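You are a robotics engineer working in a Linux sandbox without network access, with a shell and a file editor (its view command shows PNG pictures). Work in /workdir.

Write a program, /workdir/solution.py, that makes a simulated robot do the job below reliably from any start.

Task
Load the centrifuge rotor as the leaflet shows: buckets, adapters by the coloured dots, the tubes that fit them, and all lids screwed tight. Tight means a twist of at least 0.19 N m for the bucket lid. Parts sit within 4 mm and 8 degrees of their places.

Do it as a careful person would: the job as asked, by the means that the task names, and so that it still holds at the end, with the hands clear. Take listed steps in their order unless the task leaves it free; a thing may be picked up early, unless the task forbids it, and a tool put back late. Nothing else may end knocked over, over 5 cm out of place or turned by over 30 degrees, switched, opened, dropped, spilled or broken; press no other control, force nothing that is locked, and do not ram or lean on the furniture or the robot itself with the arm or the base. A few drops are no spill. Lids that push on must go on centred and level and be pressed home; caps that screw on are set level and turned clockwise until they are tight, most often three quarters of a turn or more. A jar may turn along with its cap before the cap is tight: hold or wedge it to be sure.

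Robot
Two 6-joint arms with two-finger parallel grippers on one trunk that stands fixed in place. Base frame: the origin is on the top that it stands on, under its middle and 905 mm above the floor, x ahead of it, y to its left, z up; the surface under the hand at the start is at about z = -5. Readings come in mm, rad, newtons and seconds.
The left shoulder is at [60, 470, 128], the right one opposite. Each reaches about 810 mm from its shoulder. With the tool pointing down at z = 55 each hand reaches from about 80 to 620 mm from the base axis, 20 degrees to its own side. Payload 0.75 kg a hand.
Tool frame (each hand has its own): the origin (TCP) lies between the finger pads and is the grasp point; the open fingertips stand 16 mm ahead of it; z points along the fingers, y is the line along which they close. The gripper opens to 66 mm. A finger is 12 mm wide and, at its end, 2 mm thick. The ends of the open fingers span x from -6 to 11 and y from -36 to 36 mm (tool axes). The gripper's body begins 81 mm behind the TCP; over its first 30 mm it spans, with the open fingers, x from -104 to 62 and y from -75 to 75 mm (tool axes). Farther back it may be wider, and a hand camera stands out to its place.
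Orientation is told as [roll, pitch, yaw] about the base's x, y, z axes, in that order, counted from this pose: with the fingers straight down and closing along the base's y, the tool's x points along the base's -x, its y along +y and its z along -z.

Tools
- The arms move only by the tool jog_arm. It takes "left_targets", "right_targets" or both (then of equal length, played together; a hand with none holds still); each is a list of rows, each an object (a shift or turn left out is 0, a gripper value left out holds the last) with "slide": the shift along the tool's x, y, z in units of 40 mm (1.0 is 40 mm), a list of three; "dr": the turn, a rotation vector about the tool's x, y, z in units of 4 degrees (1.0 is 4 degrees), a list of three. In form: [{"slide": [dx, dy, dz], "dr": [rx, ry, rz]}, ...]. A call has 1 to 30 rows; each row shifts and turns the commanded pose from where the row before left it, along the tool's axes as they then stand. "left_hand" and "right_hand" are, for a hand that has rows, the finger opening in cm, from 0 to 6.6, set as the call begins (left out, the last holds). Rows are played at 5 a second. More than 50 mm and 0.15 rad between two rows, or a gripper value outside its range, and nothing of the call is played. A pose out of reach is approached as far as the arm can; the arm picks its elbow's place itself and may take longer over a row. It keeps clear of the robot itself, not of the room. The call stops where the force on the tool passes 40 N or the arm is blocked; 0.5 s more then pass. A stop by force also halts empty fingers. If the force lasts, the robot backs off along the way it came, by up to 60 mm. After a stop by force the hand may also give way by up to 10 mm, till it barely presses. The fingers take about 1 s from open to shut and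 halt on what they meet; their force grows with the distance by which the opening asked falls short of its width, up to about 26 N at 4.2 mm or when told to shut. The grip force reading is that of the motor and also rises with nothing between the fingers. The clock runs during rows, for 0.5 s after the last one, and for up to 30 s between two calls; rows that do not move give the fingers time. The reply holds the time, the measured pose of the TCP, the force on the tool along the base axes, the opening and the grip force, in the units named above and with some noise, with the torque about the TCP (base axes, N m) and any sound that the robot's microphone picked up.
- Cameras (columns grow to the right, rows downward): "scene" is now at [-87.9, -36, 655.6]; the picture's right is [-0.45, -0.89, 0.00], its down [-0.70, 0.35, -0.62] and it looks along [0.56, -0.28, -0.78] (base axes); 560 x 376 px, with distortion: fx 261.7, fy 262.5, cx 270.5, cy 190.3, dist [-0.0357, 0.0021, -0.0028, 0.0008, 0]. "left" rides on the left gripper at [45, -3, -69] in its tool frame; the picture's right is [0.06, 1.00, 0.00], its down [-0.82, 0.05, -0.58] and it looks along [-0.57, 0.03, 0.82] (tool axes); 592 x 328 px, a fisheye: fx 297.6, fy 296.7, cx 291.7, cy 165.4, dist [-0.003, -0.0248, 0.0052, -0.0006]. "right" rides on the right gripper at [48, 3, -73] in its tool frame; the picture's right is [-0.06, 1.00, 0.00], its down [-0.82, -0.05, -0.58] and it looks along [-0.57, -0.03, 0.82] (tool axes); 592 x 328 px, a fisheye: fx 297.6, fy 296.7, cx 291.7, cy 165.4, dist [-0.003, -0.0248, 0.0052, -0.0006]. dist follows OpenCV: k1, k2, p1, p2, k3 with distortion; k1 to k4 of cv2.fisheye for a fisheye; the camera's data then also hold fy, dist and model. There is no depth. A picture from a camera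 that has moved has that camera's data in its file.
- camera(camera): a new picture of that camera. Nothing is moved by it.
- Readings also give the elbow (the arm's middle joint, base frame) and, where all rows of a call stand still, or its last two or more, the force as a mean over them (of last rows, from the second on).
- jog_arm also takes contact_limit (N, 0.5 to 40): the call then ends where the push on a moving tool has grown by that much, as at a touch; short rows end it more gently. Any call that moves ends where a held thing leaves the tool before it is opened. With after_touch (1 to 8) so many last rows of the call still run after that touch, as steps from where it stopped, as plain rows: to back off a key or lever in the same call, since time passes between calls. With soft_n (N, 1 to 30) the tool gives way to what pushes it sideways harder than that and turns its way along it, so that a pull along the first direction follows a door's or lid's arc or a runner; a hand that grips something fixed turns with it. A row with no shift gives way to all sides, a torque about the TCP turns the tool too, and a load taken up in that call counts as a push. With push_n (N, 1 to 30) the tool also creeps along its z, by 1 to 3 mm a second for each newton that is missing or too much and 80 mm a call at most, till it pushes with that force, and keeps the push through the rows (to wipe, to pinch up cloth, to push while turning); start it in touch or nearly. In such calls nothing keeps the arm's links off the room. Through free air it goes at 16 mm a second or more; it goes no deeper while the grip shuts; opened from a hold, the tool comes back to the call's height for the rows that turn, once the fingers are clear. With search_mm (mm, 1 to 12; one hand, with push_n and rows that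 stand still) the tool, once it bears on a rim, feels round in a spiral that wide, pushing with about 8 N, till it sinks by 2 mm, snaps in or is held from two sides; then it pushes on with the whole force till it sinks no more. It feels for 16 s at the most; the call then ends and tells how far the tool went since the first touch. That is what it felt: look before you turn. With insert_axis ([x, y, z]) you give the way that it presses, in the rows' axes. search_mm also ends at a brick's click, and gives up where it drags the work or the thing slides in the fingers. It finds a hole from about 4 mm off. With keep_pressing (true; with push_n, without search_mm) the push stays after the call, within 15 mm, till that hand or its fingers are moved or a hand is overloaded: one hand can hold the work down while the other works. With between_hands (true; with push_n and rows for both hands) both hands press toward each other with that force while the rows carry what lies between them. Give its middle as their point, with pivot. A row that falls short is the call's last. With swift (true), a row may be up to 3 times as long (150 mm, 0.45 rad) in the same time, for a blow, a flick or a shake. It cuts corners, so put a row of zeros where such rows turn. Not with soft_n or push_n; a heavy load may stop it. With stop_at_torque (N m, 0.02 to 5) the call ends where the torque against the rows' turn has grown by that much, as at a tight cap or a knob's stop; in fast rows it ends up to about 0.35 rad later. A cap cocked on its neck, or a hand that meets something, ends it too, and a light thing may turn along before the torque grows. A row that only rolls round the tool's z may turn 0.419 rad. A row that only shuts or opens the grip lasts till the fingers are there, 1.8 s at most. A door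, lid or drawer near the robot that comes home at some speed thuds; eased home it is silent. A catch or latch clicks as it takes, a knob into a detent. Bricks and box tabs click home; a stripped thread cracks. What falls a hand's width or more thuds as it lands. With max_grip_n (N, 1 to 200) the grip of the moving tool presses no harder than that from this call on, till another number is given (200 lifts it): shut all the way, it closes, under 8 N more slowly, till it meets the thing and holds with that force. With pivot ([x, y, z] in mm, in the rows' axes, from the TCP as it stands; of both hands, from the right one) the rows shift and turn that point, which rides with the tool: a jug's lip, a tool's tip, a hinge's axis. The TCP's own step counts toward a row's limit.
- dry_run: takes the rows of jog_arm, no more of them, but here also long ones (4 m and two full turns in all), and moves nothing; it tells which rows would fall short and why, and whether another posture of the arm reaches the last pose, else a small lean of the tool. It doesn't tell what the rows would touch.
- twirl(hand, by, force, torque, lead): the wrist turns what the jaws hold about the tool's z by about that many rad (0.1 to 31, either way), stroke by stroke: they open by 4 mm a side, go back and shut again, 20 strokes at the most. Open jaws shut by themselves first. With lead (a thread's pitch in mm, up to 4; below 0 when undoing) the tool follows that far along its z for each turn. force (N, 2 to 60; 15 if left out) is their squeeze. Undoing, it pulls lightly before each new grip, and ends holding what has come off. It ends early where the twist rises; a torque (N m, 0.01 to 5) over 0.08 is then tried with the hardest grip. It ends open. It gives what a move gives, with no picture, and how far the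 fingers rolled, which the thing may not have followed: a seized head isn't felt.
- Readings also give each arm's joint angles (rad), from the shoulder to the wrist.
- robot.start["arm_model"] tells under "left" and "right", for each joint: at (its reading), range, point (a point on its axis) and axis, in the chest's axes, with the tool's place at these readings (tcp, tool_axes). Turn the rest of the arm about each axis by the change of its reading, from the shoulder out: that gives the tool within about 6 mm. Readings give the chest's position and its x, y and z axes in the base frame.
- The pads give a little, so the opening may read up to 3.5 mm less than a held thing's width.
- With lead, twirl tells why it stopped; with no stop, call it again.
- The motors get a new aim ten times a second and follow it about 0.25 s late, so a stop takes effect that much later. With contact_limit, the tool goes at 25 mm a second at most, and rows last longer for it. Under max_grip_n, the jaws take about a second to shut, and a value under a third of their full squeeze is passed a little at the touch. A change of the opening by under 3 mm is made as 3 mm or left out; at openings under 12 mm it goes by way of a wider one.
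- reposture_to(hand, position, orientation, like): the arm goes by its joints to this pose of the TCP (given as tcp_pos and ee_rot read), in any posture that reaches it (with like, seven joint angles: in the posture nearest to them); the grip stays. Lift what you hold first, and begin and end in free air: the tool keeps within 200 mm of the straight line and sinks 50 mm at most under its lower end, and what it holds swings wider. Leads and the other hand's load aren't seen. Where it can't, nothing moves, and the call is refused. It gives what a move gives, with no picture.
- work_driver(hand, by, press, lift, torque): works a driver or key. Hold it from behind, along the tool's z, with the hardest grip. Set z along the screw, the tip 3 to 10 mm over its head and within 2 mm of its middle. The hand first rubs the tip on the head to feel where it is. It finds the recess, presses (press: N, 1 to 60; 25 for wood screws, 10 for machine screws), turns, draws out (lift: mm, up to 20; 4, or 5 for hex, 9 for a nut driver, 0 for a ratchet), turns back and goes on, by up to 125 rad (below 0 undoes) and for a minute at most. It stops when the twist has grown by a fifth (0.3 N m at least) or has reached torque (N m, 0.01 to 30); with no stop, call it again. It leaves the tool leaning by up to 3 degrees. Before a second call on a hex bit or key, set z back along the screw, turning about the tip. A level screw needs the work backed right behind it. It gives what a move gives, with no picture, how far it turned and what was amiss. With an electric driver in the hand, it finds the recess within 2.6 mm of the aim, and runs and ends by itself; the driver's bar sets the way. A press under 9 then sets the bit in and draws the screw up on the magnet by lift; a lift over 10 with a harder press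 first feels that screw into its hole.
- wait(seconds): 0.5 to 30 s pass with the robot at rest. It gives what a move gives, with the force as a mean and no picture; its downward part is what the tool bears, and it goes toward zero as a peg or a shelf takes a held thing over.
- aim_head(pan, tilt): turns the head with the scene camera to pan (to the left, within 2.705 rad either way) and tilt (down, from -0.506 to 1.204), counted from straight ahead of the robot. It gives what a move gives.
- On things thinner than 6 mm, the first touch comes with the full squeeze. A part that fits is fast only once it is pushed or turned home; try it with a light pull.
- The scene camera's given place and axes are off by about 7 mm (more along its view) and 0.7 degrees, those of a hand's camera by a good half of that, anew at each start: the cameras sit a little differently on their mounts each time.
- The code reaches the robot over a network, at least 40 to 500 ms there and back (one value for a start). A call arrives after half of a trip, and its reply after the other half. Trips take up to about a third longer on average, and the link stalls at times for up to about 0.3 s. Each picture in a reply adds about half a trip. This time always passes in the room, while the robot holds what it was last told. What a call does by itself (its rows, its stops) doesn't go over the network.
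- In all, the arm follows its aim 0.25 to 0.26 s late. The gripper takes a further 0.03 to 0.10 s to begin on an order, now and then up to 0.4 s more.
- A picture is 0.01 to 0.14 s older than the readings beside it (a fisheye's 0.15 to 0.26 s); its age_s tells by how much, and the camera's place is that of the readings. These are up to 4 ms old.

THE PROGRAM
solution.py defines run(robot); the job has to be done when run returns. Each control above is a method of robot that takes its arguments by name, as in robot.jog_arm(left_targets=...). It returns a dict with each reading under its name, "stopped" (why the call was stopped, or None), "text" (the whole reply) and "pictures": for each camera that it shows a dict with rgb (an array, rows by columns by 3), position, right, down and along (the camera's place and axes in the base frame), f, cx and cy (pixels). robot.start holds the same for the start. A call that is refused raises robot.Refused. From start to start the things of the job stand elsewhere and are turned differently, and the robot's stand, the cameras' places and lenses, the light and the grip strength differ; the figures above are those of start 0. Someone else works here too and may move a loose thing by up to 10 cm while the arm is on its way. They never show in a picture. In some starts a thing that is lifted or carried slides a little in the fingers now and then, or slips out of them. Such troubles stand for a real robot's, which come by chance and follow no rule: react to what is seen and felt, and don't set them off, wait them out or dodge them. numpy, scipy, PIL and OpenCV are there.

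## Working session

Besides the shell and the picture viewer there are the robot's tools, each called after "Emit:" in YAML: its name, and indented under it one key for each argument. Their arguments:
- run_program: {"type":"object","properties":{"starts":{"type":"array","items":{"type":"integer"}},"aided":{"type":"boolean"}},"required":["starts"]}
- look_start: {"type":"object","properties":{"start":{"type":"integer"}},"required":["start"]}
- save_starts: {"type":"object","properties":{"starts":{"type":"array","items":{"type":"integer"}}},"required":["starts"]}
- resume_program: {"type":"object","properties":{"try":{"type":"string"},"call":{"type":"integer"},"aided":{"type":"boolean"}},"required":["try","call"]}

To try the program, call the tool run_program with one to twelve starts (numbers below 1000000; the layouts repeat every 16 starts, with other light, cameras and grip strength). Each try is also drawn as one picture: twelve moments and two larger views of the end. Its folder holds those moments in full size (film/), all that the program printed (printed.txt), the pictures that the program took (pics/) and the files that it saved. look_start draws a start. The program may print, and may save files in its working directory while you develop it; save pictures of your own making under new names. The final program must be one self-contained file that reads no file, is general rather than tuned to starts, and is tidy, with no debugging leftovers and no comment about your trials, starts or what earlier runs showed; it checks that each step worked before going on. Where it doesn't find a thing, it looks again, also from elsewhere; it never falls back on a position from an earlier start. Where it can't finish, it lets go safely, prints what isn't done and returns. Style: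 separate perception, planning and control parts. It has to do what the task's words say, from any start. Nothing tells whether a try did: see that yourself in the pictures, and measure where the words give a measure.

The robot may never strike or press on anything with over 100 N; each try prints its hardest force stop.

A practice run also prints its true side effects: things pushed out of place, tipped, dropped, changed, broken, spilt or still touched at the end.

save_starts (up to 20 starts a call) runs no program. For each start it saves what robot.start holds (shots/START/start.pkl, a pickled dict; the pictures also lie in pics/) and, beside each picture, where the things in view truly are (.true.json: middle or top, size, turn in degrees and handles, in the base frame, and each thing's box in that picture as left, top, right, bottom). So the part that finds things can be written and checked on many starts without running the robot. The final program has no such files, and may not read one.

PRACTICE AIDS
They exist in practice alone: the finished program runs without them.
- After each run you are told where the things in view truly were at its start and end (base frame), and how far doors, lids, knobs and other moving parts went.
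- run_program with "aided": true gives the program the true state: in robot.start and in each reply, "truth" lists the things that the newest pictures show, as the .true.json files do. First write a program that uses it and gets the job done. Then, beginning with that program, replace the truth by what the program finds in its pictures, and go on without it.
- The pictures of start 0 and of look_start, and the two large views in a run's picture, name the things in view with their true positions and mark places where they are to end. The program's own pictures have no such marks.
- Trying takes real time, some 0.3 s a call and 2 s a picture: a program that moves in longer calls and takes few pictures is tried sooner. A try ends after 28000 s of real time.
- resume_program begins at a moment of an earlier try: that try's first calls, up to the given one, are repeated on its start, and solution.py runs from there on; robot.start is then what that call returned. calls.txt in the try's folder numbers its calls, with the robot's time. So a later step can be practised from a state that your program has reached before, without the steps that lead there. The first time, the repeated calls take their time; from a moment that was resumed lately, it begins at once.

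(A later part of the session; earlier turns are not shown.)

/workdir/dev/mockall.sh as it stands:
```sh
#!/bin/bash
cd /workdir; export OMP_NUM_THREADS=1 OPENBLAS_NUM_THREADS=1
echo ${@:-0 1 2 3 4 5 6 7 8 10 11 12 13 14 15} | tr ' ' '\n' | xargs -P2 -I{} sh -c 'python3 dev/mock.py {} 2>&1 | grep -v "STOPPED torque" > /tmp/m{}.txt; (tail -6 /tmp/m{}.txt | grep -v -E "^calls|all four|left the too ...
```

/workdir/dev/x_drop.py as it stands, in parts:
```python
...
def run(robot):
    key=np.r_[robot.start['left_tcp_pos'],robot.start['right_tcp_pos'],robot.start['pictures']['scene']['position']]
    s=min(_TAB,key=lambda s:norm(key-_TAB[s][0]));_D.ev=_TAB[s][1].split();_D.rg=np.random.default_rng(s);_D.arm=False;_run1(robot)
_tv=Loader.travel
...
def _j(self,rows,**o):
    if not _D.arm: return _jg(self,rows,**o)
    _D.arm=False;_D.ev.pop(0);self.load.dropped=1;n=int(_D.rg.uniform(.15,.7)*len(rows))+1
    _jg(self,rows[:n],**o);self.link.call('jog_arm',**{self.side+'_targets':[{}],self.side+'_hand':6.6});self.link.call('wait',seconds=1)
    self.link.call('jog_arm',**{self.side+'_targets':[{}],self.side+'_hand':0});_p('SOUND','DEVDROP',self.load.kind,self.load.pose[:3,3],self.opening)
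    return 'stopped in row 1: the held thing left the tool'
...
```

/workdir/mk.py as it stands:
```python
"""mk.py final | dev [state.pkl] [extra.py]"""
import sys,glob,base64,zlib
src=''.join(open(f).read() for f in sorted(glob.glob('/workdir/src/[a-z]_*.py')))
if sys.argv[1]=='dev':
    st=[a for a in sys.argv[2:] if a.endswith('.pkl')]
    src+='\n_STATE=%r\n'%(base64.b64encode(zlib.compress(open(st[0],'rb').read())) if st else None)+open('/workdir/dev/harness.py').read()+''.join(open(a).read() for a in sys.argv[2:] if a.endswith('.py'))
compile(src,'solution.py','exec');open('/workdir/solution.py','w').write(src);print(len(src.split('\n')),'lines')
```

```bash
cd /workdir; cat /tmp/tright.txt | tail -5; cat dev/tr.sh; dev/tr.sh 019_start58 100 175 | cut -c1-210 | head -120
```

```text
5 bucket l uv [ 49. 153.] d 479: cC cC takes  free 15 gap 19
3 bucket l uv [ 70. 132.] d 424: cC takes  free 9 gap 3
3 lid l uv [-21. 137.] d 355: takes  free 13 gap 9
0 slim tube l uv [  17. -268.] d 296: takes  free 5 gap 15
[('li l60>up', 9), ('li l45>up', 5), ('li l75>lie45>up', 4), ('li u120>lie45>up', 4), ('sl l105>lie75>slot', 3), ('li u120>lie60>up', 3), ('li l90>lie45>up', 3), ('li l60>lie60>up', 3), ('sl l90>slot', 2), ('li l75>lie60>up', 2), ('li l60>lie45>up', 2), ('bu lCC60>up', 2), ('sl l105>lie90>slot', 2), ('bu lC75>lie60>up', 2), ('bu lC75>up', 2), ('sl l60>slot', 2), ('li l120>lie45>up', 1), ('bu l90>lie75>up', 1), ('li u135>lie60>up', 1), ('wi l60>slot', 1), ('wi l105>lie75>slot', 1), ('bu lC105>lie60>up', 1), ('bu lC75>lie45>up', 1), ('wi l90>lie75>slot', 1), ('bu l105>lie75>up', 1), ('bl lCC105>lie45>up', 1), ('wi l90>slot', 1), ('bu lCC105>lie60>up', 1), ('bu lC90>lie45>up', 1), ('ye lC105>lie60>up', 1), ('li lC75>lie60>up', 1), ('bl lC105>lie60>up', 1), ('wi l105>lie90>slot',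 1), ('bu uCC120>lie45>up', 1), ('wi l90>lie90>lie75>slot', 1), ('sl l75>slot', 1), ('sl l105>lie75>up', 1), ('sl l90>lie60>slot', 1), ('bu l120>lie60>up', 1), ('li l105>lie60>up', 1), ('li lC120>lie60>up', 1), ('bu uCCC120>lie45>up', 1), ('li l90>lie60>up', 1), ('sl l120>lie60>slot', 1), ('ye l60>up', 1), ('sl l75>up', 1)] 30.0
#!/bin/bash
# tr.sh RUN FROM TO : compact trace
awk -v a=$2 -v b=$3 '$1>=a && $1<=b' /workdir/runs/$1/trace.txt | sed -E 's/ +/ /g; s/\[ /[/g; s/ \]/]/g; s/ sag \[.*//; s/est-true/e-t/; s/ q6 -?[0-9]+//' | sed -E '/obs [0-9]/ s/ (bu|li|bl|ye|wi|sl) [0-9.]+//g' | cut -c1-200
 100 go l 3 [214.9 -12.8 145.6] err [-0.1 -0.5 -0.3] [-0.3 -0.2 0.1] F [6.7 -19.4 2.8] Tz -0.01 w 51.3 foot 70.8 e-t [-1.3 -3.4 2.8] tilt 0.3/0 yaw -1
 101 go l 2 [215.2 -12.3 137.6] err [0.2 0.1 -0.4] [-0.1 -0.2 -0.1] F [-0.7 0.6 2.5] Tz 0.03 w 51.3 foot 62.8 e-t [-1. -3.7 2.8] tilt 0.2/0 yaw -2
 102 go l 2 [214.9 -12.9 129.7] err [-0. -0.6 1.8] [-0.2 -0.2 -0.3] F [1.3 -3.8 5.3] Tz -0.00 w 51.3 foot 54.9 e-t [-1.2 -3.4 2.9] tilt 0.3/0 yaw -2
 103 go l 5 [210.4 -12.9 119.7] err [-4.5 -0.6 12.7] [-0.7 0.3 -0.] F [-1.3 -4.8 19.1] Tz 0.01 w 51.3 foot 44.9 e-t [-3. -3.7 -0.1] tilt 0.7/6 yaw -3
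 104 go l 7 [213.8 -11.5 165.7] err [-1.2 0.8 0.7] [0.2 -0.1 -0.2] F [-7.9 22. -8.8] Tz 0.03 w 51.3 foot 90.9 e-t [-2.4 -3.7 -0.1] tilt 0.3/6 yaw -3
 104 > line_up
 105 go l 3 [215.6 -12.2 154.5] err [0.5 -0.2 -0.9] [-0. -0.1 0.1] F [2.7 -12.1 5.6] Tz -0.05 w 51.3 foot 79.7 e-t [-2.7 -3.9 -0.3] tilt 0.1/6 yaw -2
 106 obs 52 ro 0.88 bu* 0.49
 106 bucket moved [3.7 -0.4 1.5] [-0.4 -2.9 2.3] at [217.1 -12.3 81.2] e-t [-1. -4.1 1.2] tilt 3.1/6 yaw -0
 107 go l 3 [215. -10.5 143.7] err [-0.2 1.6 -0.7] [0.3 0.4 -0.1] F [-5.8 16. -4.8] Tz 0.04 w 51.3 foot 70.5 e-t [-0.7 -3.9 1.5] tilt 0.5/3 yaw 0
 108 go l 3 [215.2 -12.3 165.6] err [0. -0.3 2.2] [-0.1 0. -0.1] F [-5.8 17.4 -9.3] Tz -0.03 w 51.3 foot 92.4 e-t [-1.3 -4. 1.4] tilt 0.1/3 yaw 0
 109 go l 3 [215.6 -12.7 154.5] err [0.4 -0.7 0.6] [-0.1 0. -0.1] F [9.1 -24.9 4.2] Tz 0.02 w 51.3 foot 81.3 e-t [-0.9 -4.4 1.3] tilt 0.1/3 yaw -1
 110 obs 53 ro 0.89 bu* 0.64
 110 bucket moved [1.7 0.8 0.7] [0.4 -2.3 0.5] at [214.8 -11.6 82.] e-t [-0.8 -3.8 2.] tilt 2.3/3 yaw -0
 111 go l 3 [216.9 -12.4 143.6] err [0.5 -0.2 -0.1] [-0.1 -0.1 0.] F [0.7 -3.8 4.4] Tz 0.03 w 51.3 foot 71.1 e-t [-0.7 -3.9 2.1] tilt 0.1/1 yaw 0
 112 go l 2 [217.4 -12.4 138.1] err [1. -0.2 2.4] [-0.1 -0.1 0.] F [1.6 -7. 3.6] Tz 0.01 w 51.3 foot 65.6 e-t [-1.2 -2.9 1.6] tilt 0.1/1 yaw 0
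 113 go l 3 [217.1 -13.5 125.7] err [0.8 -1.3 0.] [-0.1 -0.1 0.2] F [1.7 -2.8 5.3] Tz -0.02 w 51.3 foot 53.2 e-t [-1.4 -3.1 2.2] tilt 0.2/1 yaw 1
 114 go l 5 [214.3 -13.1 104.6] err [-2. -0.9 -0.1] [-0.1 0.1 0.] F [0.9 -3.2 4.9] Tz 0.04 w 51.3 foot 32.1 e-t [-2.4 -3.6 1.1] tilt 0.1/5 yaw -1
 115 go l 3 [217.8 -11.9 95.3] err [1.4 0.3 2.7] [-0.1 -0. -0.2] F [3.4 -10.9 17.] Tz -0.03 w 51.3 foot 22.9 e-t [-1.9 -3.4 0.9] tilt 0.1/4 yaw 0
 116 go l 10 [217.5 -11.3 161.7] err [1.1 0.9 -1.] [0. -0. 0.2] F [-1.4 2.7 -10.5] Tz -0.01 w 51.3 foot 89.2 e-t [-2.1 -3.7 1.2] tilt 0.1/4 yaw 1
 116 > line_up
 117 go l 3 [216.3 -12.2 152.4] err [0.3 1. -0.7] [-0. 0.1 -0.1] F [-8.4 23. -7.9] Tz 0.02 w 51.3 foot 80.0 e-t [-2. -2.7 1.] tilt 0.0/4 yaw 0
 118 NOTE reconsidered bucket [3.5 -1.4 1.4] [-1.4 -3.9 -0.1]
 118 obs 54 ro 0.88 bu* 0.88
 118 bucket moved [-0. 0.3 -0.] [0.1 -0.1 0.4] at [216.4 -11.8 81.4] e-t [-1.3 -3. 2.3] tilt 4.2/4 yaw 1
 119 go l 3 [217.1 -14.7 143.5] err [-0.3 -1.2 1.6] [-0.1 -0. -0.1] F [-8. 21.1 -7.1] Tz -0.02 w 51.3 foot 72.8 e-t [-0.5 -3.9 2.8] tilt 0.1/1 yaw 0
 120 go l 3 [216.8 -14.4 161.5] err [-0.6 -0.9 0.6] [0. -0.1 -0.] F [-10.5 24.5 -9.6] Tz -0.02 w 51.3 foot 90.8 e-t [-0.8 -3.5 2.8] tilt 0.1/1 yaw -2
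 121 go l 3 [218.5 -14.9 151.7] err [1.1 -1.3 0.3] [-0.3 -0.2 -0.] F [10.5 -27.8 3.5] Tz -0.00 w 51.3 foot 80.9 e-t [-1.1 -3.1 2.9] tilt 0.3/0 yaw -2
 122 obs 55 ro 0.92 bu* 0.83
 122 bucket moved [0.3 0.2 -0.4] [0.1 -0.2 -0.3] at [214.4 -13.2 80.6] e-t [-0.9 -3.1 2.6] tilt 0.4/0 yaw -2
 123 go l 2 [218.3 -13.9 141.2] err [0.8 -0.3 -1.2] [-0.1 0. -0.1] F [11. -26.4 2.5] Tz -0.01 w 51.3 foot 70.0 e-t [-0.5 -3. 2.] tilt 0.1/1 yaw -2
 124 go l 2 [215.4 -12.7 133.5] err [-2.1 0.8 -0.9] [0.3 0.2 -0.1] F [-1.9 7.2 -6.] Tz -0.07 w 51.3 foot 62.3 e-t [-1.5 -2.6 2.3] tilt 0.4/1 yaw -2
 125 go l 2 [217. -12.8 123.7] err [-0.5 0.8 -0.7] [0.2 0.1 -0.1] F [2.1 -5.5 4.4] Tz 0.04 w 51.3 foot 52.5 e-t [-0.8 -2.8 2.5] tilt 0.2/1 yaw -2
 126 go l 5 [216.9 -12.3 102.2] err [-0.6 1.2 -1.1] [0.3 0. 0.] F [2.2 -6.3 5.1] Tz 0.04 w 51.3 foot 31.1 e-t [-0.9 -3.2 2.1] tilt 0.3/1 yaw -2
 127 go l 3 [217.1 -12.3 95.1] err [-0.4 1.2 3.8] [0.2 0. 0.3] F [3.6 -6.8 11.] Tz 0.16 w 51.3 foot 24.0 e-t [-0.7 -3.4 3.] tilt 0.2/0 yaw -2
 128 go l 1 [217.8 -13.9 93.3] err [0.3 -0.3 1.9] [-0.4 -0.2 0.4] F [3. -7. 11.1] Tz 0.21 w 51.2 foot 22.1 e-t [-0.9 -3.2 2.1] tilt 0.4/0 yaw -4
 129 go l 10 [217.1 -12. 155.7] err [-0.4 1.6 -5.7] [0. 0.1 -0.4] F [-8.9 20.9 -8.3] Tz -0.03 w 51.2 foot 84.5 e-t [-0.7 -3. 2.5] tilt 0.1/0 yaw -4
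 129 > line_up
 130 go l 2 [219.1 -13.9 156.2] err [0.5 0.2 4.4] [-0.1 -0.3 -0.1] F [9.1 -20.9 1.3] Tz -0.01 w 51.2 foot 85.0 e-t [-0.7 -2.8 2.] tilt 0.4/0 yaw -5
 131 obs 56 ro 0.95 bu* 0.84
 131 bucket moved [-0.2 0.2 0.7] [0.2 -0. -0.7] at [214.3 -12.6 85.8] e-t [-1. -2.7 2.8] tilt 0.4/0 yaw -5
 132 go l 3 [219.3 -14.5 142.3] err [0.4 -0.4 0.5] [-0.5 -0.1 0.2] F [10.4 -25.9 3.6] Tz -0.02 w 51.2 foot 71.7 e-t [-0.9 -3.5 2.7] tilt 0.5/1 yaw -4
 133 go l 3 [218.8 -14.1 160.3] err [-0.1 -0. -0.5] [-0.2 0.1 0.3] F [-7.6 19.4 -7.9] Tz -0.01 w 51.2 foot 89.7 e-t [-1.5 -3. 2.7] tilt 0.2/0 yaw -5
 134 go l 2 [218.2 -14.3 152.6] err [-0.7 -0.2 1.3] [0.1 -0.1 -0.1] F [4.4 -10.6 6.] Tz 0.00 w 51.2 foot 82.0 e-t [-1. -3. 3.] tilt 0.1/0 yaw -5
 135 obs 57 ro 0.92 bu* 0.81
 135 bucket moved [-0.1 0.1 0.1] [-0.1 0.1 -0.7] at [212.9 -12.9 82.1] e-t [-1.1 -2.9 3.1] tilt 0.0/0 yaw -5
 136 go l 3 [219.1 -14.5 143.2] err [0.1 -0.5 1.6] [-0.1 -0.2 -0.1] F [8.5 -25.1 2.7] Tz -0.02 w 51.2 foot 72.8 e-t [-1.1 -3.4 2.8] tilt 0.2/0 yaw -6
 137 go l 2 [218.5 -14.8 134.7] err [-0.5 -0.8 1.1] [-0.3 0.1 -0.] F [8.3 -20. 6.4] Tz 0.02 w 51.2 foot 64.3 e-t [-0.9 -2.8 2.3] tilt 0.3/0 yaw -6
 138 go l 3 [217.9 -14.3 132.8] err [-1. -0.3 9.2] [-0.5 0.3 -0.5] F [4.2 -7.8 18.2] Tz -0.03 w 51.0 foot 62.4 e-t [-1.6 -2.3 1.4] tilt 0.5/1 yaw -7
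 139 go l 4 [218.8 -13.9 159.8] err [-0.2 0.1 -0.8] [0.2 0.1 -0.2] F [-9.3 23.3 -9.1] Tz -0.06 w 51.0 foot 89.4 e-t [-1.6 -2.6 1.4] tilt 0.2/1 yaw -7
 139 > line_up
 140 go l 2 [217.7 -12.2 150.8] err [0.4 -0.7 -0.3] [0. 0. 0.4] F [11.9 -25.2 3.6] Tz 0.04 w 51.0 foot 80.4 e-t [-0.7 -3.1 1.4] tilt 0.0/1 yaw -7
 141 NOTE reconsidered bucket [-0.6 -0.2 4.] [-0.3 0.1 -1.7]
 141 obs 58 ro 0.95 bu* 0.72
 141 bucket moved [-0. -0. 0.2] [0. -0.1 -0.2] at [211.7 -11.3 84.6] e-t [-1.3 -3.1 5.6] tilt 0.3/1 yaw -9
 142 go l 3 [217.3 -12.9 141.1] err [-0.4 -1.3 3.6] [-0.2 -0. -0.4] F [8.4 -22. 2.2] Tz -0.02 w 51.0 foot 74.8 e-t [-1.4 -2.7 5.8] tilt 0.2/1 yaw -9
 143 go l 3 [217.3 -10.7 153.5] err [-0.5 0.9 -3.] [0.4 0.1 0.2] F [-4.7 9.9 -8.3] Tz -0.03 w 51.0 foot 87.3 e-t [-1.6 -3.3 5.3] tilt 0.4/1 yaw -8
 144 go l 2 [217.9 -12.4 144.1] err [0.2 -0.9 -2.9] [-0. -0.1 0.2] F [9.5 -26.2 3.1] Tz 0.06 w 51.0 foot 77.8 e-t [-1.8 -3.3 5.8] tilt 0.1/1 yaw -8
 145 obs 59 ro 0.99 bu* 0.53
 145 bucket moved [-0.2 0.3 -2.3] [0.1 0.1 -0.8] at [212. -11. 75.5] e-t [-2. -3.1 3.5] tilt 0.0/1 yaw -9
 146 go l 1 [217.4 -11.3 137.8] err [-0.4 0.2 -1.8] [0. 0. -0.2] F [9.6 -24.3 3.2] Tz -0.04 w 51.0 foot 69.4 e-t [-1.5 -2.2 3.4] tilt 0.0/1 yaw -10
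 147 go l 2 [217.6 -11.8 131.7] err [-0.2 -0.3 0.1] [-0. -0. 0.2] F [7.7 -18.6 3.2] Tz -0.04 w 51.0 foot 63.3 e-t [-2.3 -2.8 3.3] tilt 0.1/1 yaw -9
 148 go l 3 [217.8 -12.1 121.3] err [-0.1 -0.6 -0.3] [0.1 -0. 0.1] F [-0.1 -0.6 3.3] Tz -0.00 w 51.0 foot 52.9 e-t [-2.2 -3. 3.9] tilt 0.1/1 yaw -10
 149 go l 5 [217.8 -11.4 100.1] err [-0. 0.1 -0.5] [0.1 -0.1 0.1] F [2.3 -3.8 4.3] Tz 0.01 w 51.0 foot 31.7 e-t [-2.1 -3.3 3.7] tilt 0.2/1 yaw -9
 150 go l 3 [217.8 -11.9 93.6] err [-0. -0.5 5.] [-0.5 0.1 -1.] F [6.8 -11.6 16.2] Tz -0.32 w 50.8 foot 25.2 e-t [-1.2 -3. 3.2] tilt 0.5/1 yaw -10
 151 go l 10 [217.2 -10.8 155.8] err [-0.6 0.7 -2.8] [0.4 0.1 0.1] F [-7.3 22.2 -9.] Tz -0.05 w 50.8 foot 87.4 e-t [-1.8 -2.5 3.4] tilt 0.4/1 yaw -9
 151 > line_up
 152 go l 2 [217.9 -13.9 151.4] err [0.4 -0.3 2.3] [-0. -0. -0.2] F [1.6 -3. 4.9] Tz 0.05 w 50.8 foot 83.0 e-t [-2.1 -2.8 3.] tilt 0.1/0 yaw -10
 153 obs 60 ro 1.00 bu* 0.84
 153 bucket moved [0.5 -0.1 -0.2] [0.1 -0.1 0.5] at [212.5 -12.9 82.8] e-t [-1.6 -3. 2.8] tilt 0.2/0 yaw -9
 154 go l 3 [217. -14.2 139.3] err [-0.2 -0.7 -0.5] [0. 0. 0.1] F [11. -24.5 3.] Tz 0.00 w 50.8 foot 70.7 e-t [-1.7 -3.2 2.7] tilt 0.1/0 yaw -9
 155 go l 2 [216.6 -13.3 129.8] err [-0.6 0.1 -1.9] [0.2 0.1 0.] F [9.4 -25.4 2.3] Tz 0.02 w 50.8 foot 61.3 e-t [-1.1 -3.3 2.3] tilt 0.2/0 yaw -10
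 156 go l 2 [216.7 -13.2 119.2] err [-0.5 0.2 -2.6] [-0.1 -0.1 -0.2] F [7.6 -19.3 2.8] Tz 0.01 w 50.8 foot 50.6 e-t [-1.9 -3.3 2.6] tilt 0.1/0 yaw -9
 157 go l 4 [218.1 -12.7 100.6] err [0.9 0.7 -0.1] [-0.1 -0.1 -0.2] F [1.4 -3.7 4.] Tz 0.03 w 50.8 foot 32.1 e-t [-1.5 -2.8 3.1] tilt 0.1/0 yaw -9
 158 go l 3 [218.3 -13.3 92.9] err [1.1 0.2 4.2] [-0.5 -0.1 -1.2] F [6.6 -11.6 17.5] Tz -0.33 w 51.0 foot 24.4 e-t [-0.3 -3.5 2.4] tilt 0.5/2 yaw -9
 159 go l 10 [216.8 -11.8 155.3] err [-0.4 1.7 -3.4] [0.3 0.1 -0.2] F [-9.6 22.2 -9.2] Tz 0.01 w 50.8 foot 86.8 e-t [-0.9 -2.7 1.8] tilt 0.3/1 yaw -9
 159 > line_up
 160 go l 2 [220.4 -11.5 148.1] err [0.8 0.2 -1.1] [0. 0. 0.2] F [4.8 -12.8 4.5] Tz 0.03 w 50.8 foot 79.6 e-t [-1.2 -2.5 2.6] tilt 0.1/1 yaw -9
 161 obs 61 ro 0.98 bu* 0.81
 161 bucket moved [0.2 -0.5 0.2] [-0.2 0. -0.2] at [214.9 -11. 79.8] e-t [-1. -2.9 2.8] tilt 0.2/1 yaw -10
 162 go l 2 [218.9 -12.3 139.] err [-0.5 -0.7 -0.7] [-0.1 -0. -0.] F [3.5 -6.1 2.6] Tz -0.07 w 50.8 foot 70.5 e-t [-0.4 -3.5 2.5] tilt 0.1/1 yaw -10
 163 go l 2 [219.3 -11.8 132.2] err [-0.1 -0.2 0.5] [-0.1 -0.2 -0.] F [4.1 -13. 3.6] Tz 0.05 w 50.8 foot 63.7 e-t [-1. -3. 2.7] tilt 0.2/1 yaw -10
 164 go l 3 [220.1 -12.1 123.7] err [0.7 -0.5 2.] [-0.4 -0.2 0.] F [2.5 -6.4 4.8] Tz -0.01 w 50.8 foot 55.2 e-t [-1.2 -3.4 2.2] tilt 0.4/0 yaw -10
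 165 go l 5 [220.4 -13. 104.8] err [1. -1.4 4.1] [-0.5 -0.2 0.] F [0.7 -3.5 5.] Tz 0.06 w 50.8 foot 36.3 e-t [-0.9 -3.4 2.3] tilt 0.5/0 yaw -10
 166 go l 1 [220.2 -12.1 100.5] err [0.8 -0.5 -0.2] [-0.2 -0.1 0.1] F [-2.1 3. 1.] Tz 0.04 w 50.8 foot 32.0 e-t [-1.1 -3.4 3.] tilt 0.2/1 yaw -9
 167 go l 3 [219.3 -12.5 93.4] err [-0.1 -0.8 4.7] [-0.3 -0. -0.3] F [6.4 -14.3 16.6] Tz -0.16 w 50.8 foot 24.9 e-t [-2. -3.7 1.9] tilt 0.3/3 yaw -10
 168 go l 10 [219.7 -10.5 154.9] err [0.3 1.1 -3.8] [0.4 0.3 0.1] F [-7.5 18.4 -8.] Tz -0.00 w 50.8 foot 86.4 e-t [-1.8 -3.4 2.4] tilt 0.5/2 yaw -11
 168 SETBACK the bucket does not go in
 168 > recover
 168 > set_down
 169 go l 13 [146.2 -59.4 94.4] err [-0.9 -0.7 3.9] [-0.4 0. 0.] F [1.5 -4.6 5.] Tz -0.00 w 50.8 foot 25.9 e-t [-2.5 -2.9 1.9] tilt 0.4/3 yaw -10
 170 NOTE reconsidered bucket [-1.1 0.9 0.8] [0.6 0.4 -0.]
 170 obs 62 ro 0.93 bu* 0.52
 170 bucket moved [0.8 -0.3 -0.] [-0.4 -0.7 0.2] at [141.1 -56.5 26.6] e-t [-3.1 -2.3 2.6] tilt 0.4/3 yaw -10
 171 go l 4 [148.2 -59.9 76.6] err [0.3 -0.9 1.] [-0.1 -0. 0.] F [0.4 -3.6 3.4] Tz 0.08 w 50.8 foot 9.0 e-t [-2.3 -1.9 3.] tilt 0.1/2 yaw -10
 172 go l 3 [148. -60.4 69.6] err [0.1 -1.3 3.1] [-0.5 -0.1 0.1] F [3.1 -11.1 2.2] Tz 0.02 w 50.8 foot 2.0 e-t [-3.5 -1.5 3.] tilt 0.5/3 yaw -9
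 174 go l 6 [154. -63.9 116.5] err [-0.8 -0.5 2.5] [0.1 -0.1 0.3] F [-7.2 28.7 -7.3] Tz -0.01 w 66.0
 175 obs 63 ro 0.93 bu* 0.77
 175 bucket moved [2.7 -1. 0.] [-0. 0. 8.3] at [145.2 -58.9 0.] e-t [-1.8 -2.9 2.] tilt 0.0/0 yaw -2
 175 obs 64 ro 0.95
 175 > advance t=342 wall 469
```

```bash
cd /workdir && dev/tr.sh 019_start58 70 100 | cut -c1-170 | grep -v "obs [0-9]* *$" | head -60; python3 dev/show.py 019_start58:obs51 019_start58:obs55 019_start58:obs58 019_start58:obs61 cols=2 2>&1 | tail -3; cat dev/show.py
```

```text
 70 go l 4 [401.9 279.6 96.9] err [-0.5 0.4 -2.6] [0.3 0.5 -0.3] F [0. -0.5 -9.] Tz -0.01 w 51.3 foot 22.7 e-t [2.4 -5. 2.7] tilt 0.6/1 yaw -4
 71 obs 41 bu* 0.76
 71 bucket moved [-0.5 -0.2 0.] [-0.3 0.2 -0.4] at [400.6 280.1 22.7] e-t [2.1 -4.9 2.7] tilt 0.7/1 yaw -4
 71 > insert
 72 go l 20 [306. -28.3 177.8] err [-1.1 0. 13.4] [-1.1 -0.5 -0.1] F [2.2 -2.2 -1.1] Tz 0.04 w 51.3 foot 103.6 e-t [-1.5 -3.6 2.6] tilt 1.2/1 yaw -3
 72 > line_up
 73 go l 5 [307.3 -28.5 147.5] err [0.2 -0.2 -7.5] [0.6 0.3 -0.1] F [2.6 -5.7 5.5] Tz 0.01 w 51.3 foot 73.3 e-t [-1.6 -3.9 2.2] tilt 0.6/1 yaw -3
 74 obs 42 ro 0.94 bu* 0.80
 74 bucket moved [0.5 -0.2 0.3] [0. 0.1 -0.4] at [307.7 -27.7 73.6] e-t [-1.1 -4.1 2.6] tilt 0.7/1 yaw -3
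 75 go l 1 [307.8 -28.4 140.7] err [0.8 -0.1 -4.6] [0.4 0.3 -0.1] F [15.3 -29.4 3.8] Tz -0.08 w 51.3 foot 66.6 e-t [-1.1 -3.8 2.6] tilt 0.5/0 yaw -4
 76 go l 1 [307.2 -28.7 136.6] err [0.2 -0.4 -0.7] [0.2 0.2 -0.1] F [14.8 -27.9 3.6] Tz -0.03 w 51.3 foot 62.5 e-t [-0.6 -4.2 2.5] tilt 0.3/0 yaw -4
 77 go l 2 [307.1 -28.4 126.6] err [-0. -0.1 -0.8] [-0. 0. 0.4] F [5.1 -9.1 -3.6] Tz 0.01 w 51.3 foot 52.4 e-t [-0.7 -4.1 2.4] tilt 0.0/0 yaw -3
 78 go l 5 [307.4 -28.6 108.2] err [0.3 -0.3 1.8] [-0. -0.1 0.1] F [10.2 -19.2 2.8] Tz 0.02 w 51.3 foot 34.0 e-t [-1.3 -4.3 3.] tilt 0.2/0 yaw -4
 79 go l 3 [307.2 -27.7 95.7] err [0.1 0.6 1.4] [-0. -0.2 -0.3] F [5.5 -8.5 9.8] Tz -0.15 w 51.3 foot 21.6 e-t [-0.5 -3.4 2.6] tilt 0.2/2 yaw -3
 80 go l 3 [307.5 -27.6 87.6] err [0.4 0.7 2.8] [0.2 -0.1 -0.4] F [5.9 -7.5 11.2] Tz -0.23 w 51.3 foot 13.5 e-t [-0.2 -3.2 2.5] tilt 0.2/4 yaw -2
 82 go l 6 [308.1 -23.5 134.8] err [0.4 1.2 6.2] [0.4 0.2 -0.5] F [-1.2 3.1 -8.4] Tz 0.01 w 66.0
 82 > inspect_slot
 83 obs 43 ro 0.92 bu* 0.98
 83 bucket moved [-0.4 -0.6 0.1] [0.2 -0. 0.] at [307. -28.5 12.3] e-t [-1.1 -3.7 2.3] tilt 0.2/0 yaw -1
 83 slot bucket [0.2 -0.9 12.1] e-t [-1.1 -3.7 2.3] tilt 0.2/0 yaw -1
 83 > advance t=197 wall 287
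 84 obs 44 ro 0.93
 84 > take left bucket tilt 0 cost 0.03 slot 3
 85 go l 13 [330.2 199.9 130.8] err [2.3 -1.3 0.7] [-0.4 -0.7 -0.5] F [11.3 -11.8 1.7] Tz 0.03 w 66.0
 86 obs 45 ro 0.94 bu* 0.84
 86 bucket moved [0. 0. 0.] [-0. 0. 0.] at [326.8 202.8 0.] e-t [1.8 -4.2 2.] tilt 0.0/0 yaw 0
 86 obs 46 ro 0.94
 87 go l 4 [329.6 200.2 104.3] err [1.6 -1. 0.2] [-0.3 -0.2 0.4] F [1.7 -1.7 6.2] Tz -0.06 w 66.0
 88 obs 47 ro 0.89 bu* 0.85
 88 bucket moved [-0.1 0. 0.] [0. 0. -0.8] at [326.7 202.8 0.1] e-t [1.7 -4.2 2.1] tilt 0.0/0 yaw -0
 88 obs 48 ro 0.90
 89 go l 6 [328.5 200.9 75.8] err [0.6 -0.3 0.8] [-0.1 0. -0.2] F [2.5 -1.3 5.9] Tz 0.03 w 66.0
 91 go l 4 [327.2 201.8 98.7] err [-0.5 1.2 -1.1] [0.4 0.4 -0.1] F [-0.5 -0.2 -9.2] Tz 0.00 w 51.3 foot 23.9 e-t [0.6 -4. 1.9] tilt 0.5/0 yaw -2
 92 obs 49 ro 0.93 bu* 0.83
 92 bucket moved [0.3 0.2 -0.1] [-0.1 -0.1 0.4] at [325.6 204.4 23.9] e-t [0.8 -3.7 1.9] tilt 0.4/0 yaw -1
 92 > insert
 93 go l 17 [213.4 -11.6 176.9] err [-1.6 0.8 12.] [-1.5 -0.2 0.] F [5.7 -15.6 5.5] Tz -0.03 w 51.3 foot 102.2 e-t [-0.7 -2.9 2.2] tilt 1.5/1 yaw -2
 93 > line_up
 94 go l 5 [215.5 -13.1 150.5] err [0.5 -0.7 -4.9] [0.2 -0. 0.1] F [0.8 -4.5 4.5] Tz 0.03 w 51.3 foot 75.7 e-t [-0.7 -2.3 2.7] tilt 0.3/0 yaw -2
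 95 obs 50 ro 0.90 bu* 0.80
 95 bucket moved [-0.5 -0.4 0.5] [-0. 0. -0.2] at [212.8 -12.6 76.2] e-t [-1.2 -2.7 3.2] tilt 0.2/0 yaw -2
 96 go l 2 [216.6 -12.6 143.7] err [1.6 -0.2 -2.3] [0.3 -0. 0.1] F [8.2 -24.5 3.] Tz -0.01 w 51.3 foot 68.9 e-t [-1.6 -3.7 2.9] tilt 0.3/1 yaw -1
 97 go l 4 [215. -10.3 164.] err [-0. 2. -1.] [0.5 0.2 0.1] F [1. 1.2 -9.7] Tz -0.01 w 51.3 foot 89.2 e-t [-1.4 -3.4 3.2] tilt 0.5/1 yaw -1
 98 go l 2 [214.4 -13.5 156.] err [-0.6 -1.1 0.5] [-0.3 -0. -0.] F [7.1 -20.1 3.5] Tz 0.02 w 51.3 foot 81.2 e-t [-1.8 -3. 2.2] tilt 0.2/0 yaw -2
 99 obs 51 ro 0.85 bu* 0.75
 99 bucket moved [0. -0.2 0.] [-0.1 0. -0.3] at [212.2 -13.3 81.2] e-t [-1.8 -3.1 2.2] tilt 0.3/0 yaw -2
 100 go l 3 [214.9 -12.8 145.6] err [-0.1 -0.5 -0.3] [-0.3 -0.2 0.1] F [6.7 -19.4 2.8] Tz -0.01 w 51.3 foot 70.8 e-t [-1.3 -3.4 2.8] tilt 0.3/0 yaw -1
    r,n=a.split(':');w,v,sought,T=load_obs(r,int(n))
                                             ~~~^^^
ValueError: invalid literal for int() with base 10: 'obs51'
"""show.py RUN:N ... [crop=x0,y0,x1,y1] [s=scale] : picture and fitted overlay"""
exec(open('/workdir/dev/lib.py').read())
o=dict(a.split('=') for a in sys.argv[1:] if '=' in a);s=float(o.get('s',1.3));rows=[]
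for a in sys.argv[1:]:
    if '=' in a: continue
    r,n=a.split(':');w,v,sought,T=load_obs(r,int(n))
    if 'pre' not in o: m=w.observe(v,sought);print(a,{t.kind:round(float(x),2) for t,x in m.items() if t in sought})
    A,B=plain(v,s),overlay(v,w,s)
    if 'crop' in o: x0,y0,x1,y1=[int(int(x)*s) for x in o['crop'].split(',')];A,B=A[y0:y1,x0:x1],B[y0:y1,x0:x1]
    rows.append(B if 'one' in o else np.hstack([A,B]))
H,W=max(r.shape[0] for r in rows),max(r.shape[1] for r in rows);rows=[np.pad(r,((0,H-r.shape[0]),(0,W-r.shape[1]),(0,0))) for r in rows]
k=int(o.get('cols',1));rows+=[0*rows[0]]*(-len(rows)%k)
save(np.vstack([np.hstack(rows[i:i+k]) for i in range(0,len(rows),k)]))
```

```bash
cd /workdir && python3 dev/show.py 019_start58:49 019_start58:51 019_start58:55 019_start58:57 019_start58:58 019_start58:61 cols=2 one=1 s=1.5
```

```text
019_start58:49 {'bucket': 0.83}
019_start58:51 {'bucket': 0.75}
019_start58:55 {'bucket': 0.83}
019_start58:57 {'bucket': 0.81}
019_start58:58 {'bucket': 0.72}
019_start58:61 {'bucket': 0.81}
```

View /tmp/o.png

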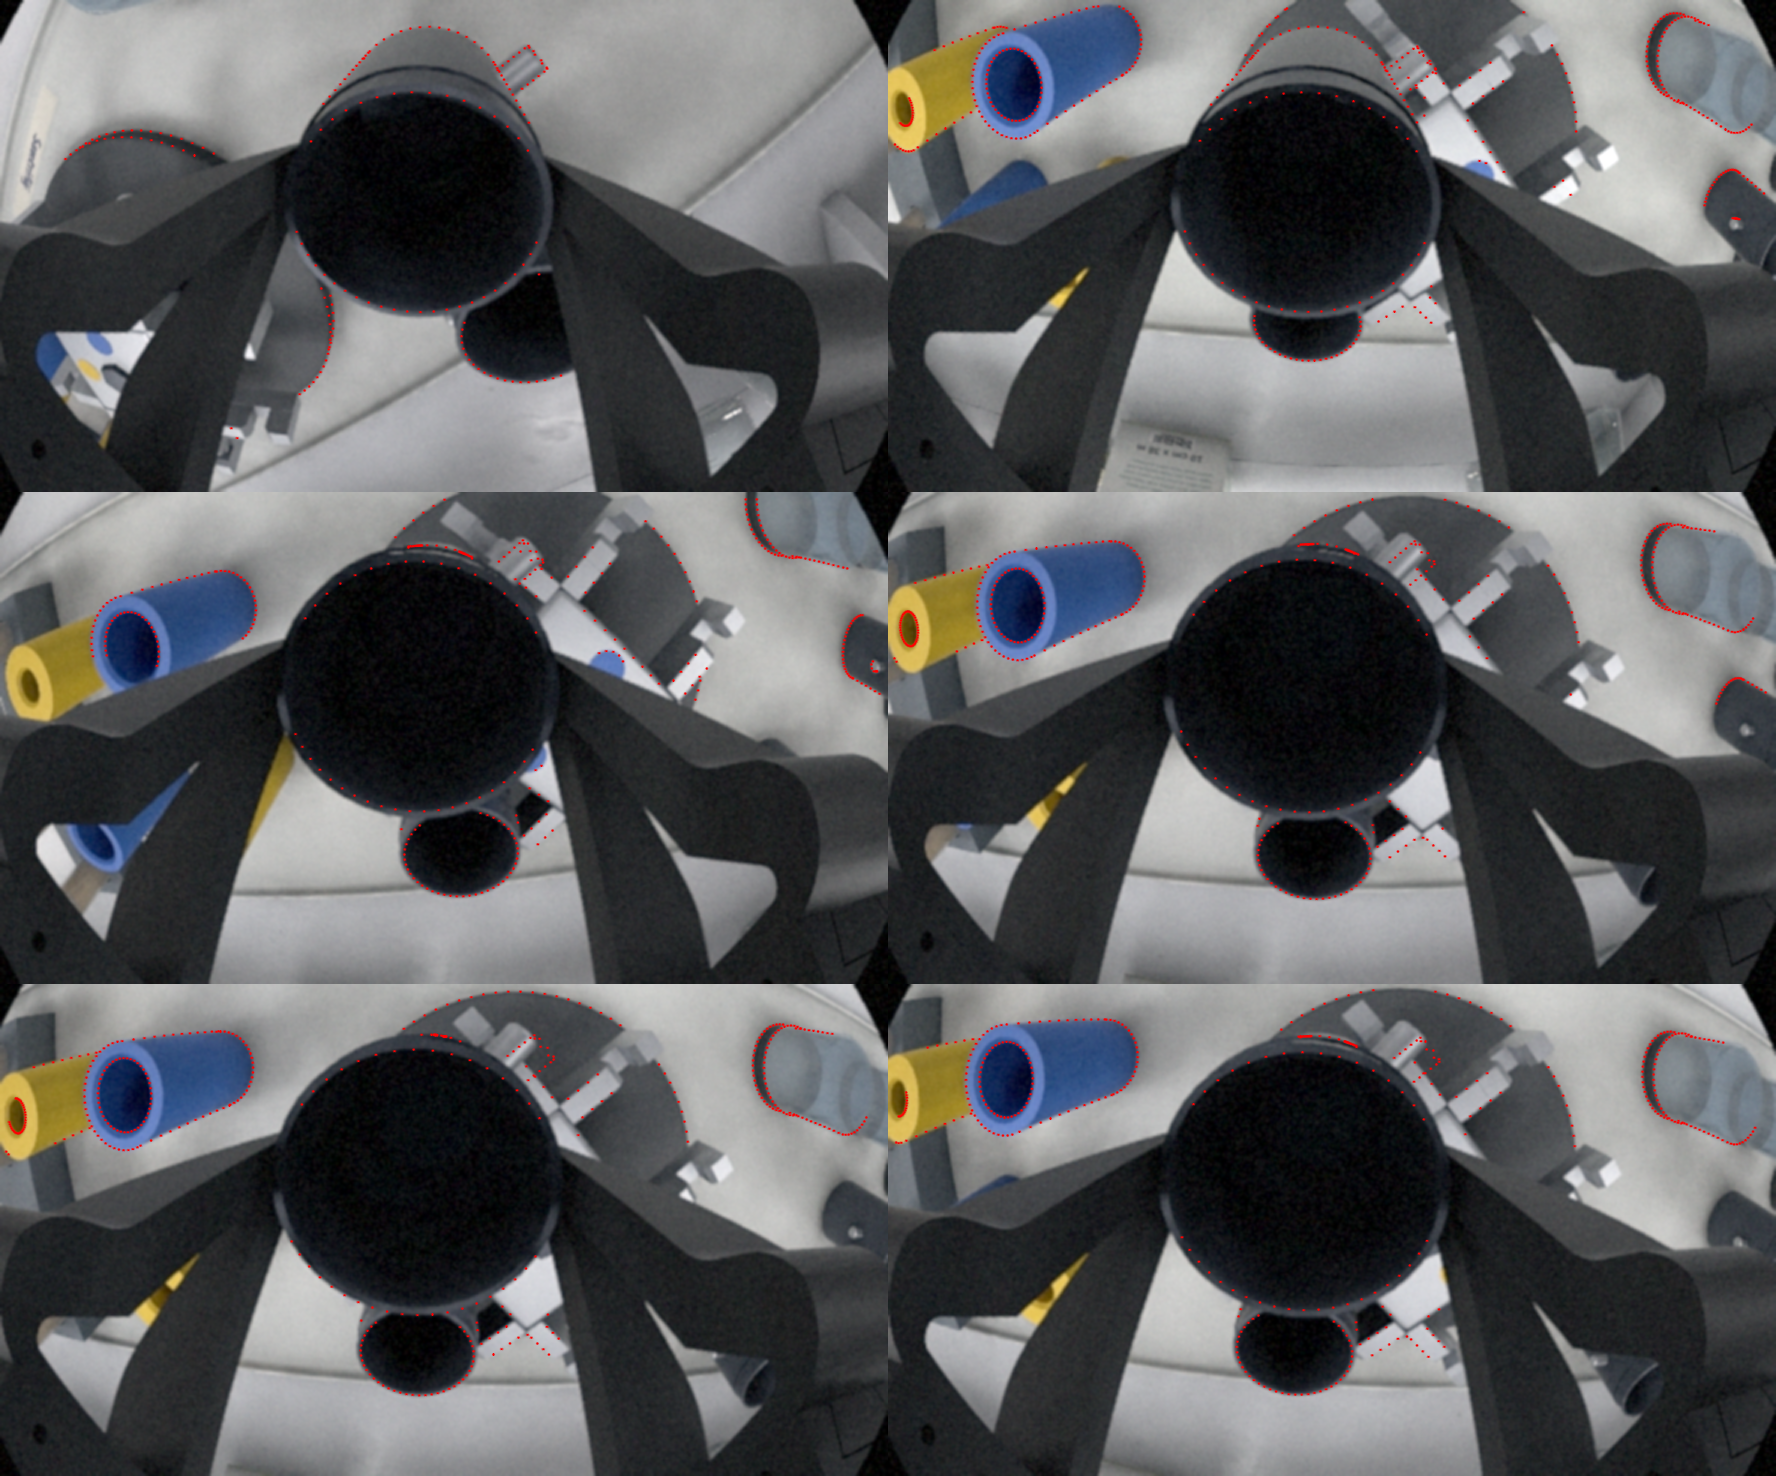

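```bash
cd /workdir && dev/tr.sh 019_start53 445 480 | cut -c1-170 | grep -v "obs [0-9]* *$" | head -70
```

```text
 445 obs 150 ro 0.98 li* 0.58
 445 lid moved [-0.2 0.1 0.1] [-0.6 -0.8 -0.1] at [374.4 4.5 85.] e-t [-0.3 3.5 -1.4] tilt 1.4/0 yaw 166
 445 slot bucket [0.5 1.1 12.3] e-t [0.6 3.1 -0.4] tilt 0.6/0 yaw 1
 445 slot yellow adapter [1.4 0.9 16.2] e-t [0.9 2.6 -0.5] tilt 1.0/0 yaw -81
 445 slot slim tube [2.6 1.2 22.1] e-t [1.3 2.6 -1.3] tilt 1.0/0 yaw -52
 445 slot lid [0.4 1.7 84.7] e-t [-0.3 3.5 -1.4] tilt 1.4/0 yaw 166
 446 go r 7 [373. 3.6 155.8] err [0.4 -0.9 -7.4] [-0.6 0.2 -0.1] F [3.9 5.1 5.3] Tz 0.03 w 65.8
 447 go r 4 [372. 4.5 139.9] err [-1.2 0. 1.7] [0.2 0. -0.1] F [-8.8 -12.3 -3.1] Tz 0.05 w 65.8
 448 > screw
 449 go r 6 [372.3 6.1 139.5] err [0.1 1.1 1.1] [-0.3 -0. 0.4] F [8. 12.1 13.3] Tz 0.13 w 55.4 foot 84.9 e-t [0.6 3.9 -0.5] tilt 1.5/0 yaw 140
 449 turned 153 False
 451 go r 6 [371.5 6.6 185.7] err [-0.3 -0.4 6.1] [0.2 -0.2 0.3] F [14.5 23.9 7.7] Tz 0.03 w 66.0
 451 > inspect_slot
 452 obs 151 ro 0.96 li* 0.50
 452 lid moved [-0.2 0.5 -0.] [0. -0.6 0.1] at [374. 4.4 84.8] e-t [-0.4 3.4 -0.6] tilt 0.7/0 yaw 141
 452 slot bucket [0.8 1.2 12.3] e-t [0.5 3.5 -0.4] tilt 0.9/0 yaw 1
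 452 slot yellow adapter [1.6 1. 16.2] e-t [0.8 3.1 -0.5] tilt 1.3/0 yaw -81
 452 slot slim tube [2.7 1.3 22.1] e-t [1.1 4. -1.3] tilt 1.3/0 yaw -52
 452 slot lid [-0.2 1.7 84.5] e-t [-0.4 3.4 -0.6] tilt 0.7/0 yaw 141
 452 > advance t=890 wall 1076
 453 obs 152 ro 0.85
 453 > tighten
 455 go r 42 [374.9 6.4 161.3] err [1.8 2. -13.8] [-1. 0.9 0.4] F [5.9 10.5 4.2] Tz -0.04 w 66.0
 455 > inspect_slot
 456 obs 153 ro 0.86 li* 0.52
 456 lid moved [0.6 0.1 0.] [-0.9 1.3 -0.3] at [374.7 4.4 84.9] e-t [1.1 3.9 -0.5] tilt 1.2/0 yaw 141
 456 slot bucket [-0.6 1. 12.3] e-t [0.9 3. -0.4] tilt 0.7/0 yaw 0
 456 slot yellow adapter [0.4 0.8 16.2] e-t [1.3 2.8 -0.5] tilt 0.8/0 yaw -81
 456 slot slim tube [1.7 1.1 22.1] e-t [2. 4. -1.3] tilt 0.6/0 yaw -52
 456 slot lid [0.1 1.5 84.6] e-t [1.1 3.9 -0.5] tilt 1.2/0 yaw 141
 457 go r 2 [375. 4.9 156.3] err [-0.6 -0.7 1.3] [-0. 0. 0.2] F [15.3 24.1 5.8] Tz -0.01 w 66.0
 457 SETBACK the right arm does not reach that far
 457 > recover
 458 go r 4 [373.7 3. 186.5] err [-0.3 -0.4 0.2] [-0.1 -0. -0.] F [5.4 9.5 -0.9] Tz -0.03 w 66.0
 458 > advance t=906 wall 1087
 459 obs 154 ro 0.85
 459 > tighten
 460 go r 18 [377.6 2.7 175.4] err [0.3 -0.4 0.4] [-0. 0.1 -0.4] F [-13.9 -18.1 -6.6] Tz 0.00 w 66.0
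 460 > inspect_slot
 461 obs 155 ro 0.93 li* 0.59
 461 lid moved [0.3 -0.3 -0.] [1.2 -0.5 0.1] at [375. 4.1 84.8] e-t [1.1 3. -0.6] tilt 0.3/0 yaw 141
 461 slot bucket [0.9 0.8 12.3] e-t [1.5 3.2 -0.4] tilt 0.5/0 yaw 1
 461 slot yellow adapter [1.8 0.6 16.2] e-t [1.8 2.7 -0.5] tilt 0.8/0 yaw -81
 461 slot slim tube [2.9 0.9 22.2] e-t [2.3 3.6 -1.3] tilt 0.8/0 yaw -52
 461 slot lid [0.2 1. 84.5] e-t [1.1 3. -0.6] tilt 0.3/0 yaw 141
 462 go r 5 [377.2 2.5 145.4] err [0.9 0.4 -9.6] [-0.7 0.3 0.1] F [7.4 8.8 5.2] Tz 0.01 w 66.0
 463 go r 4 [374.6 3.6 136.9] err [-0.8 0.2 6.9] [0.7 -0.5 0.2] F [15.8 24.9 4.8] Tz -0.01 w 66.0
 464 go r 2 [375.9 3.7 131.4] err [0.4 0.3 1.4] [0.1 0.2 0.1] F [-14.4 -20.2 -5.3] Tz 0.08 w 66.0
 465 > screw
 466 go r 26 [374. 3.7 130.5] err [-1.1 -0.4 1.1] [-0.2 -0.2 0.6] F [-11.1 -19.2 0.] Tz 0.10 w 55.8 foot 84.0 e-t [0.5 2.7 -1.4] tilt 0.4/1 yaw 29
 467 go r 11 [374.6 4.8 130.2] err [-0.6 0.4 1.1] [-0.3 0. 0.3] F [-11.5 -20.2 1.2] Tz 0.11 w 55.8 foot 83.6 e-t [1. 3.4 -0.8] tilt 0.5/0 yaw -18
 467 turned 312 False
 469 go r 6 [372.4 6.6 177.] err [0.2 -0.6 2.6] [-0.2 0.1 0.2] F [3.4 2.8 -4.4] Tz -0.01 w 65.8
 469 > inspect_slot
 470 obs 156 ro 0.96 li* 0.57
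 470 lid moved [-0.7 0.4 -0.] [-0. -0.4 0.1] at [374.5 4.2 83.5] e-t [0.2 3.3 -0.9] tilt 0.5/0 yaw -18
 470 slot bucket [1. 1. 12.3] e-t [1.1 3.5 -0.4] tilt 0.7/0 yaw 1
 470 slot yellow adapter [1.8 0.8 16.2] e-t [1.4 3. -0.5] tilt 1.0/0 yaw -81
 470 slot slim tube [3. 1.1 22.1] e-t [1.8 2.9 -1.3] tilt 1.0/0 yaw -52
 470 slot lid [-0.1 1.3 83.1] e-t [0.2 3.3 -0.9] tilt 0.5/0 yaw -18
 470 > advance t=934 wall 1133
 471 obs 157 ro 0.84
 471 > tighten
 473 go r 40 [374.3 3.7 187.2] err [0.5 -0.6 13.5] [1.2 -0.7 0.1] F [-8.7 -12.3 -7.1] Tz -0.06 w 65.8
 473 > inspect_slot
 474 obs 158 ro 0.93 li* 0.55
 474 lid moved [0.6 0.2 0.1] [-0.8 1.2 -0.3] at [375.2 4.4 83.6] e-t [1.6 3.8 -0.8] tilt 1.1/0 yaw -15
 474 slot bucket [-0.1 0.8 12.4] e-t [1.5 3.1 -0.3] tilt 0.6/0 yaw 0
 474 slot yellow adapter [0.8 0.6 16.3] e-t [2. 2.8 -0.4] tilt 0.5/0 yaw -81
 474 slot slim tube [2.1 0.9 22.2] e-t [2.7 2.9 -1.2] tilt 0.4/0 yaw -52
```

```bash
cd /workdir && sed -i 's/uniform(.15,.7)/uniform(.12,.45)/; s/default_rng(s)/default_rng(s+100)/' dev/x_drop.py && python3 mk.py dev && dev/mockall.sh 3_buu_yeu_wil_lil 13_liu5_lil6 && python3 mk.py dev dev/x_drop.py
```

```text
2148 lines
163 no part for the next step can be brought to the rotor
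Not done, because no part for the next step can be brought to the rotor: place 1 lacks its blue adapter, wide tube, lid; place 2 lacks its yellow adapter, slim tube, lid; place 3 lacks its blue adapter, wide tube, lid; place 4 lacks its bucket, yellow adapter, slim tube, lid
start 3_buu_yeu_wil_lil robot s 284 cpu 13 in rotor 3 turns [0.0, 0.0, 0.0, 0.0]
r:bu0>2 r:bl0>T1 r:bu0>2 r:bu0>0 r:bu0>1 
484 no part for the next step can be brought to the rotor
Not done, because no part for the next step can be brought to the rotor: place 3 lacks its lid
start 13_liu5_lil6 robot s 862 cpu 33 in rotor 15 turns [0.0, 9.27, 9.27, 9.27]
r:bu0>2 r:bu0>0 r:bu0>1 r:bu0>3 r:ye0>1 r:ye0>3 r:bl0>0 r:bl0>2 r:wi0>0 r:wi0>2 r:sl0>1 r:sl0>3 r:li0>3 r:li135>T0 r:li0>3 r:li0>0 r:li0>1 
2168 lines
```

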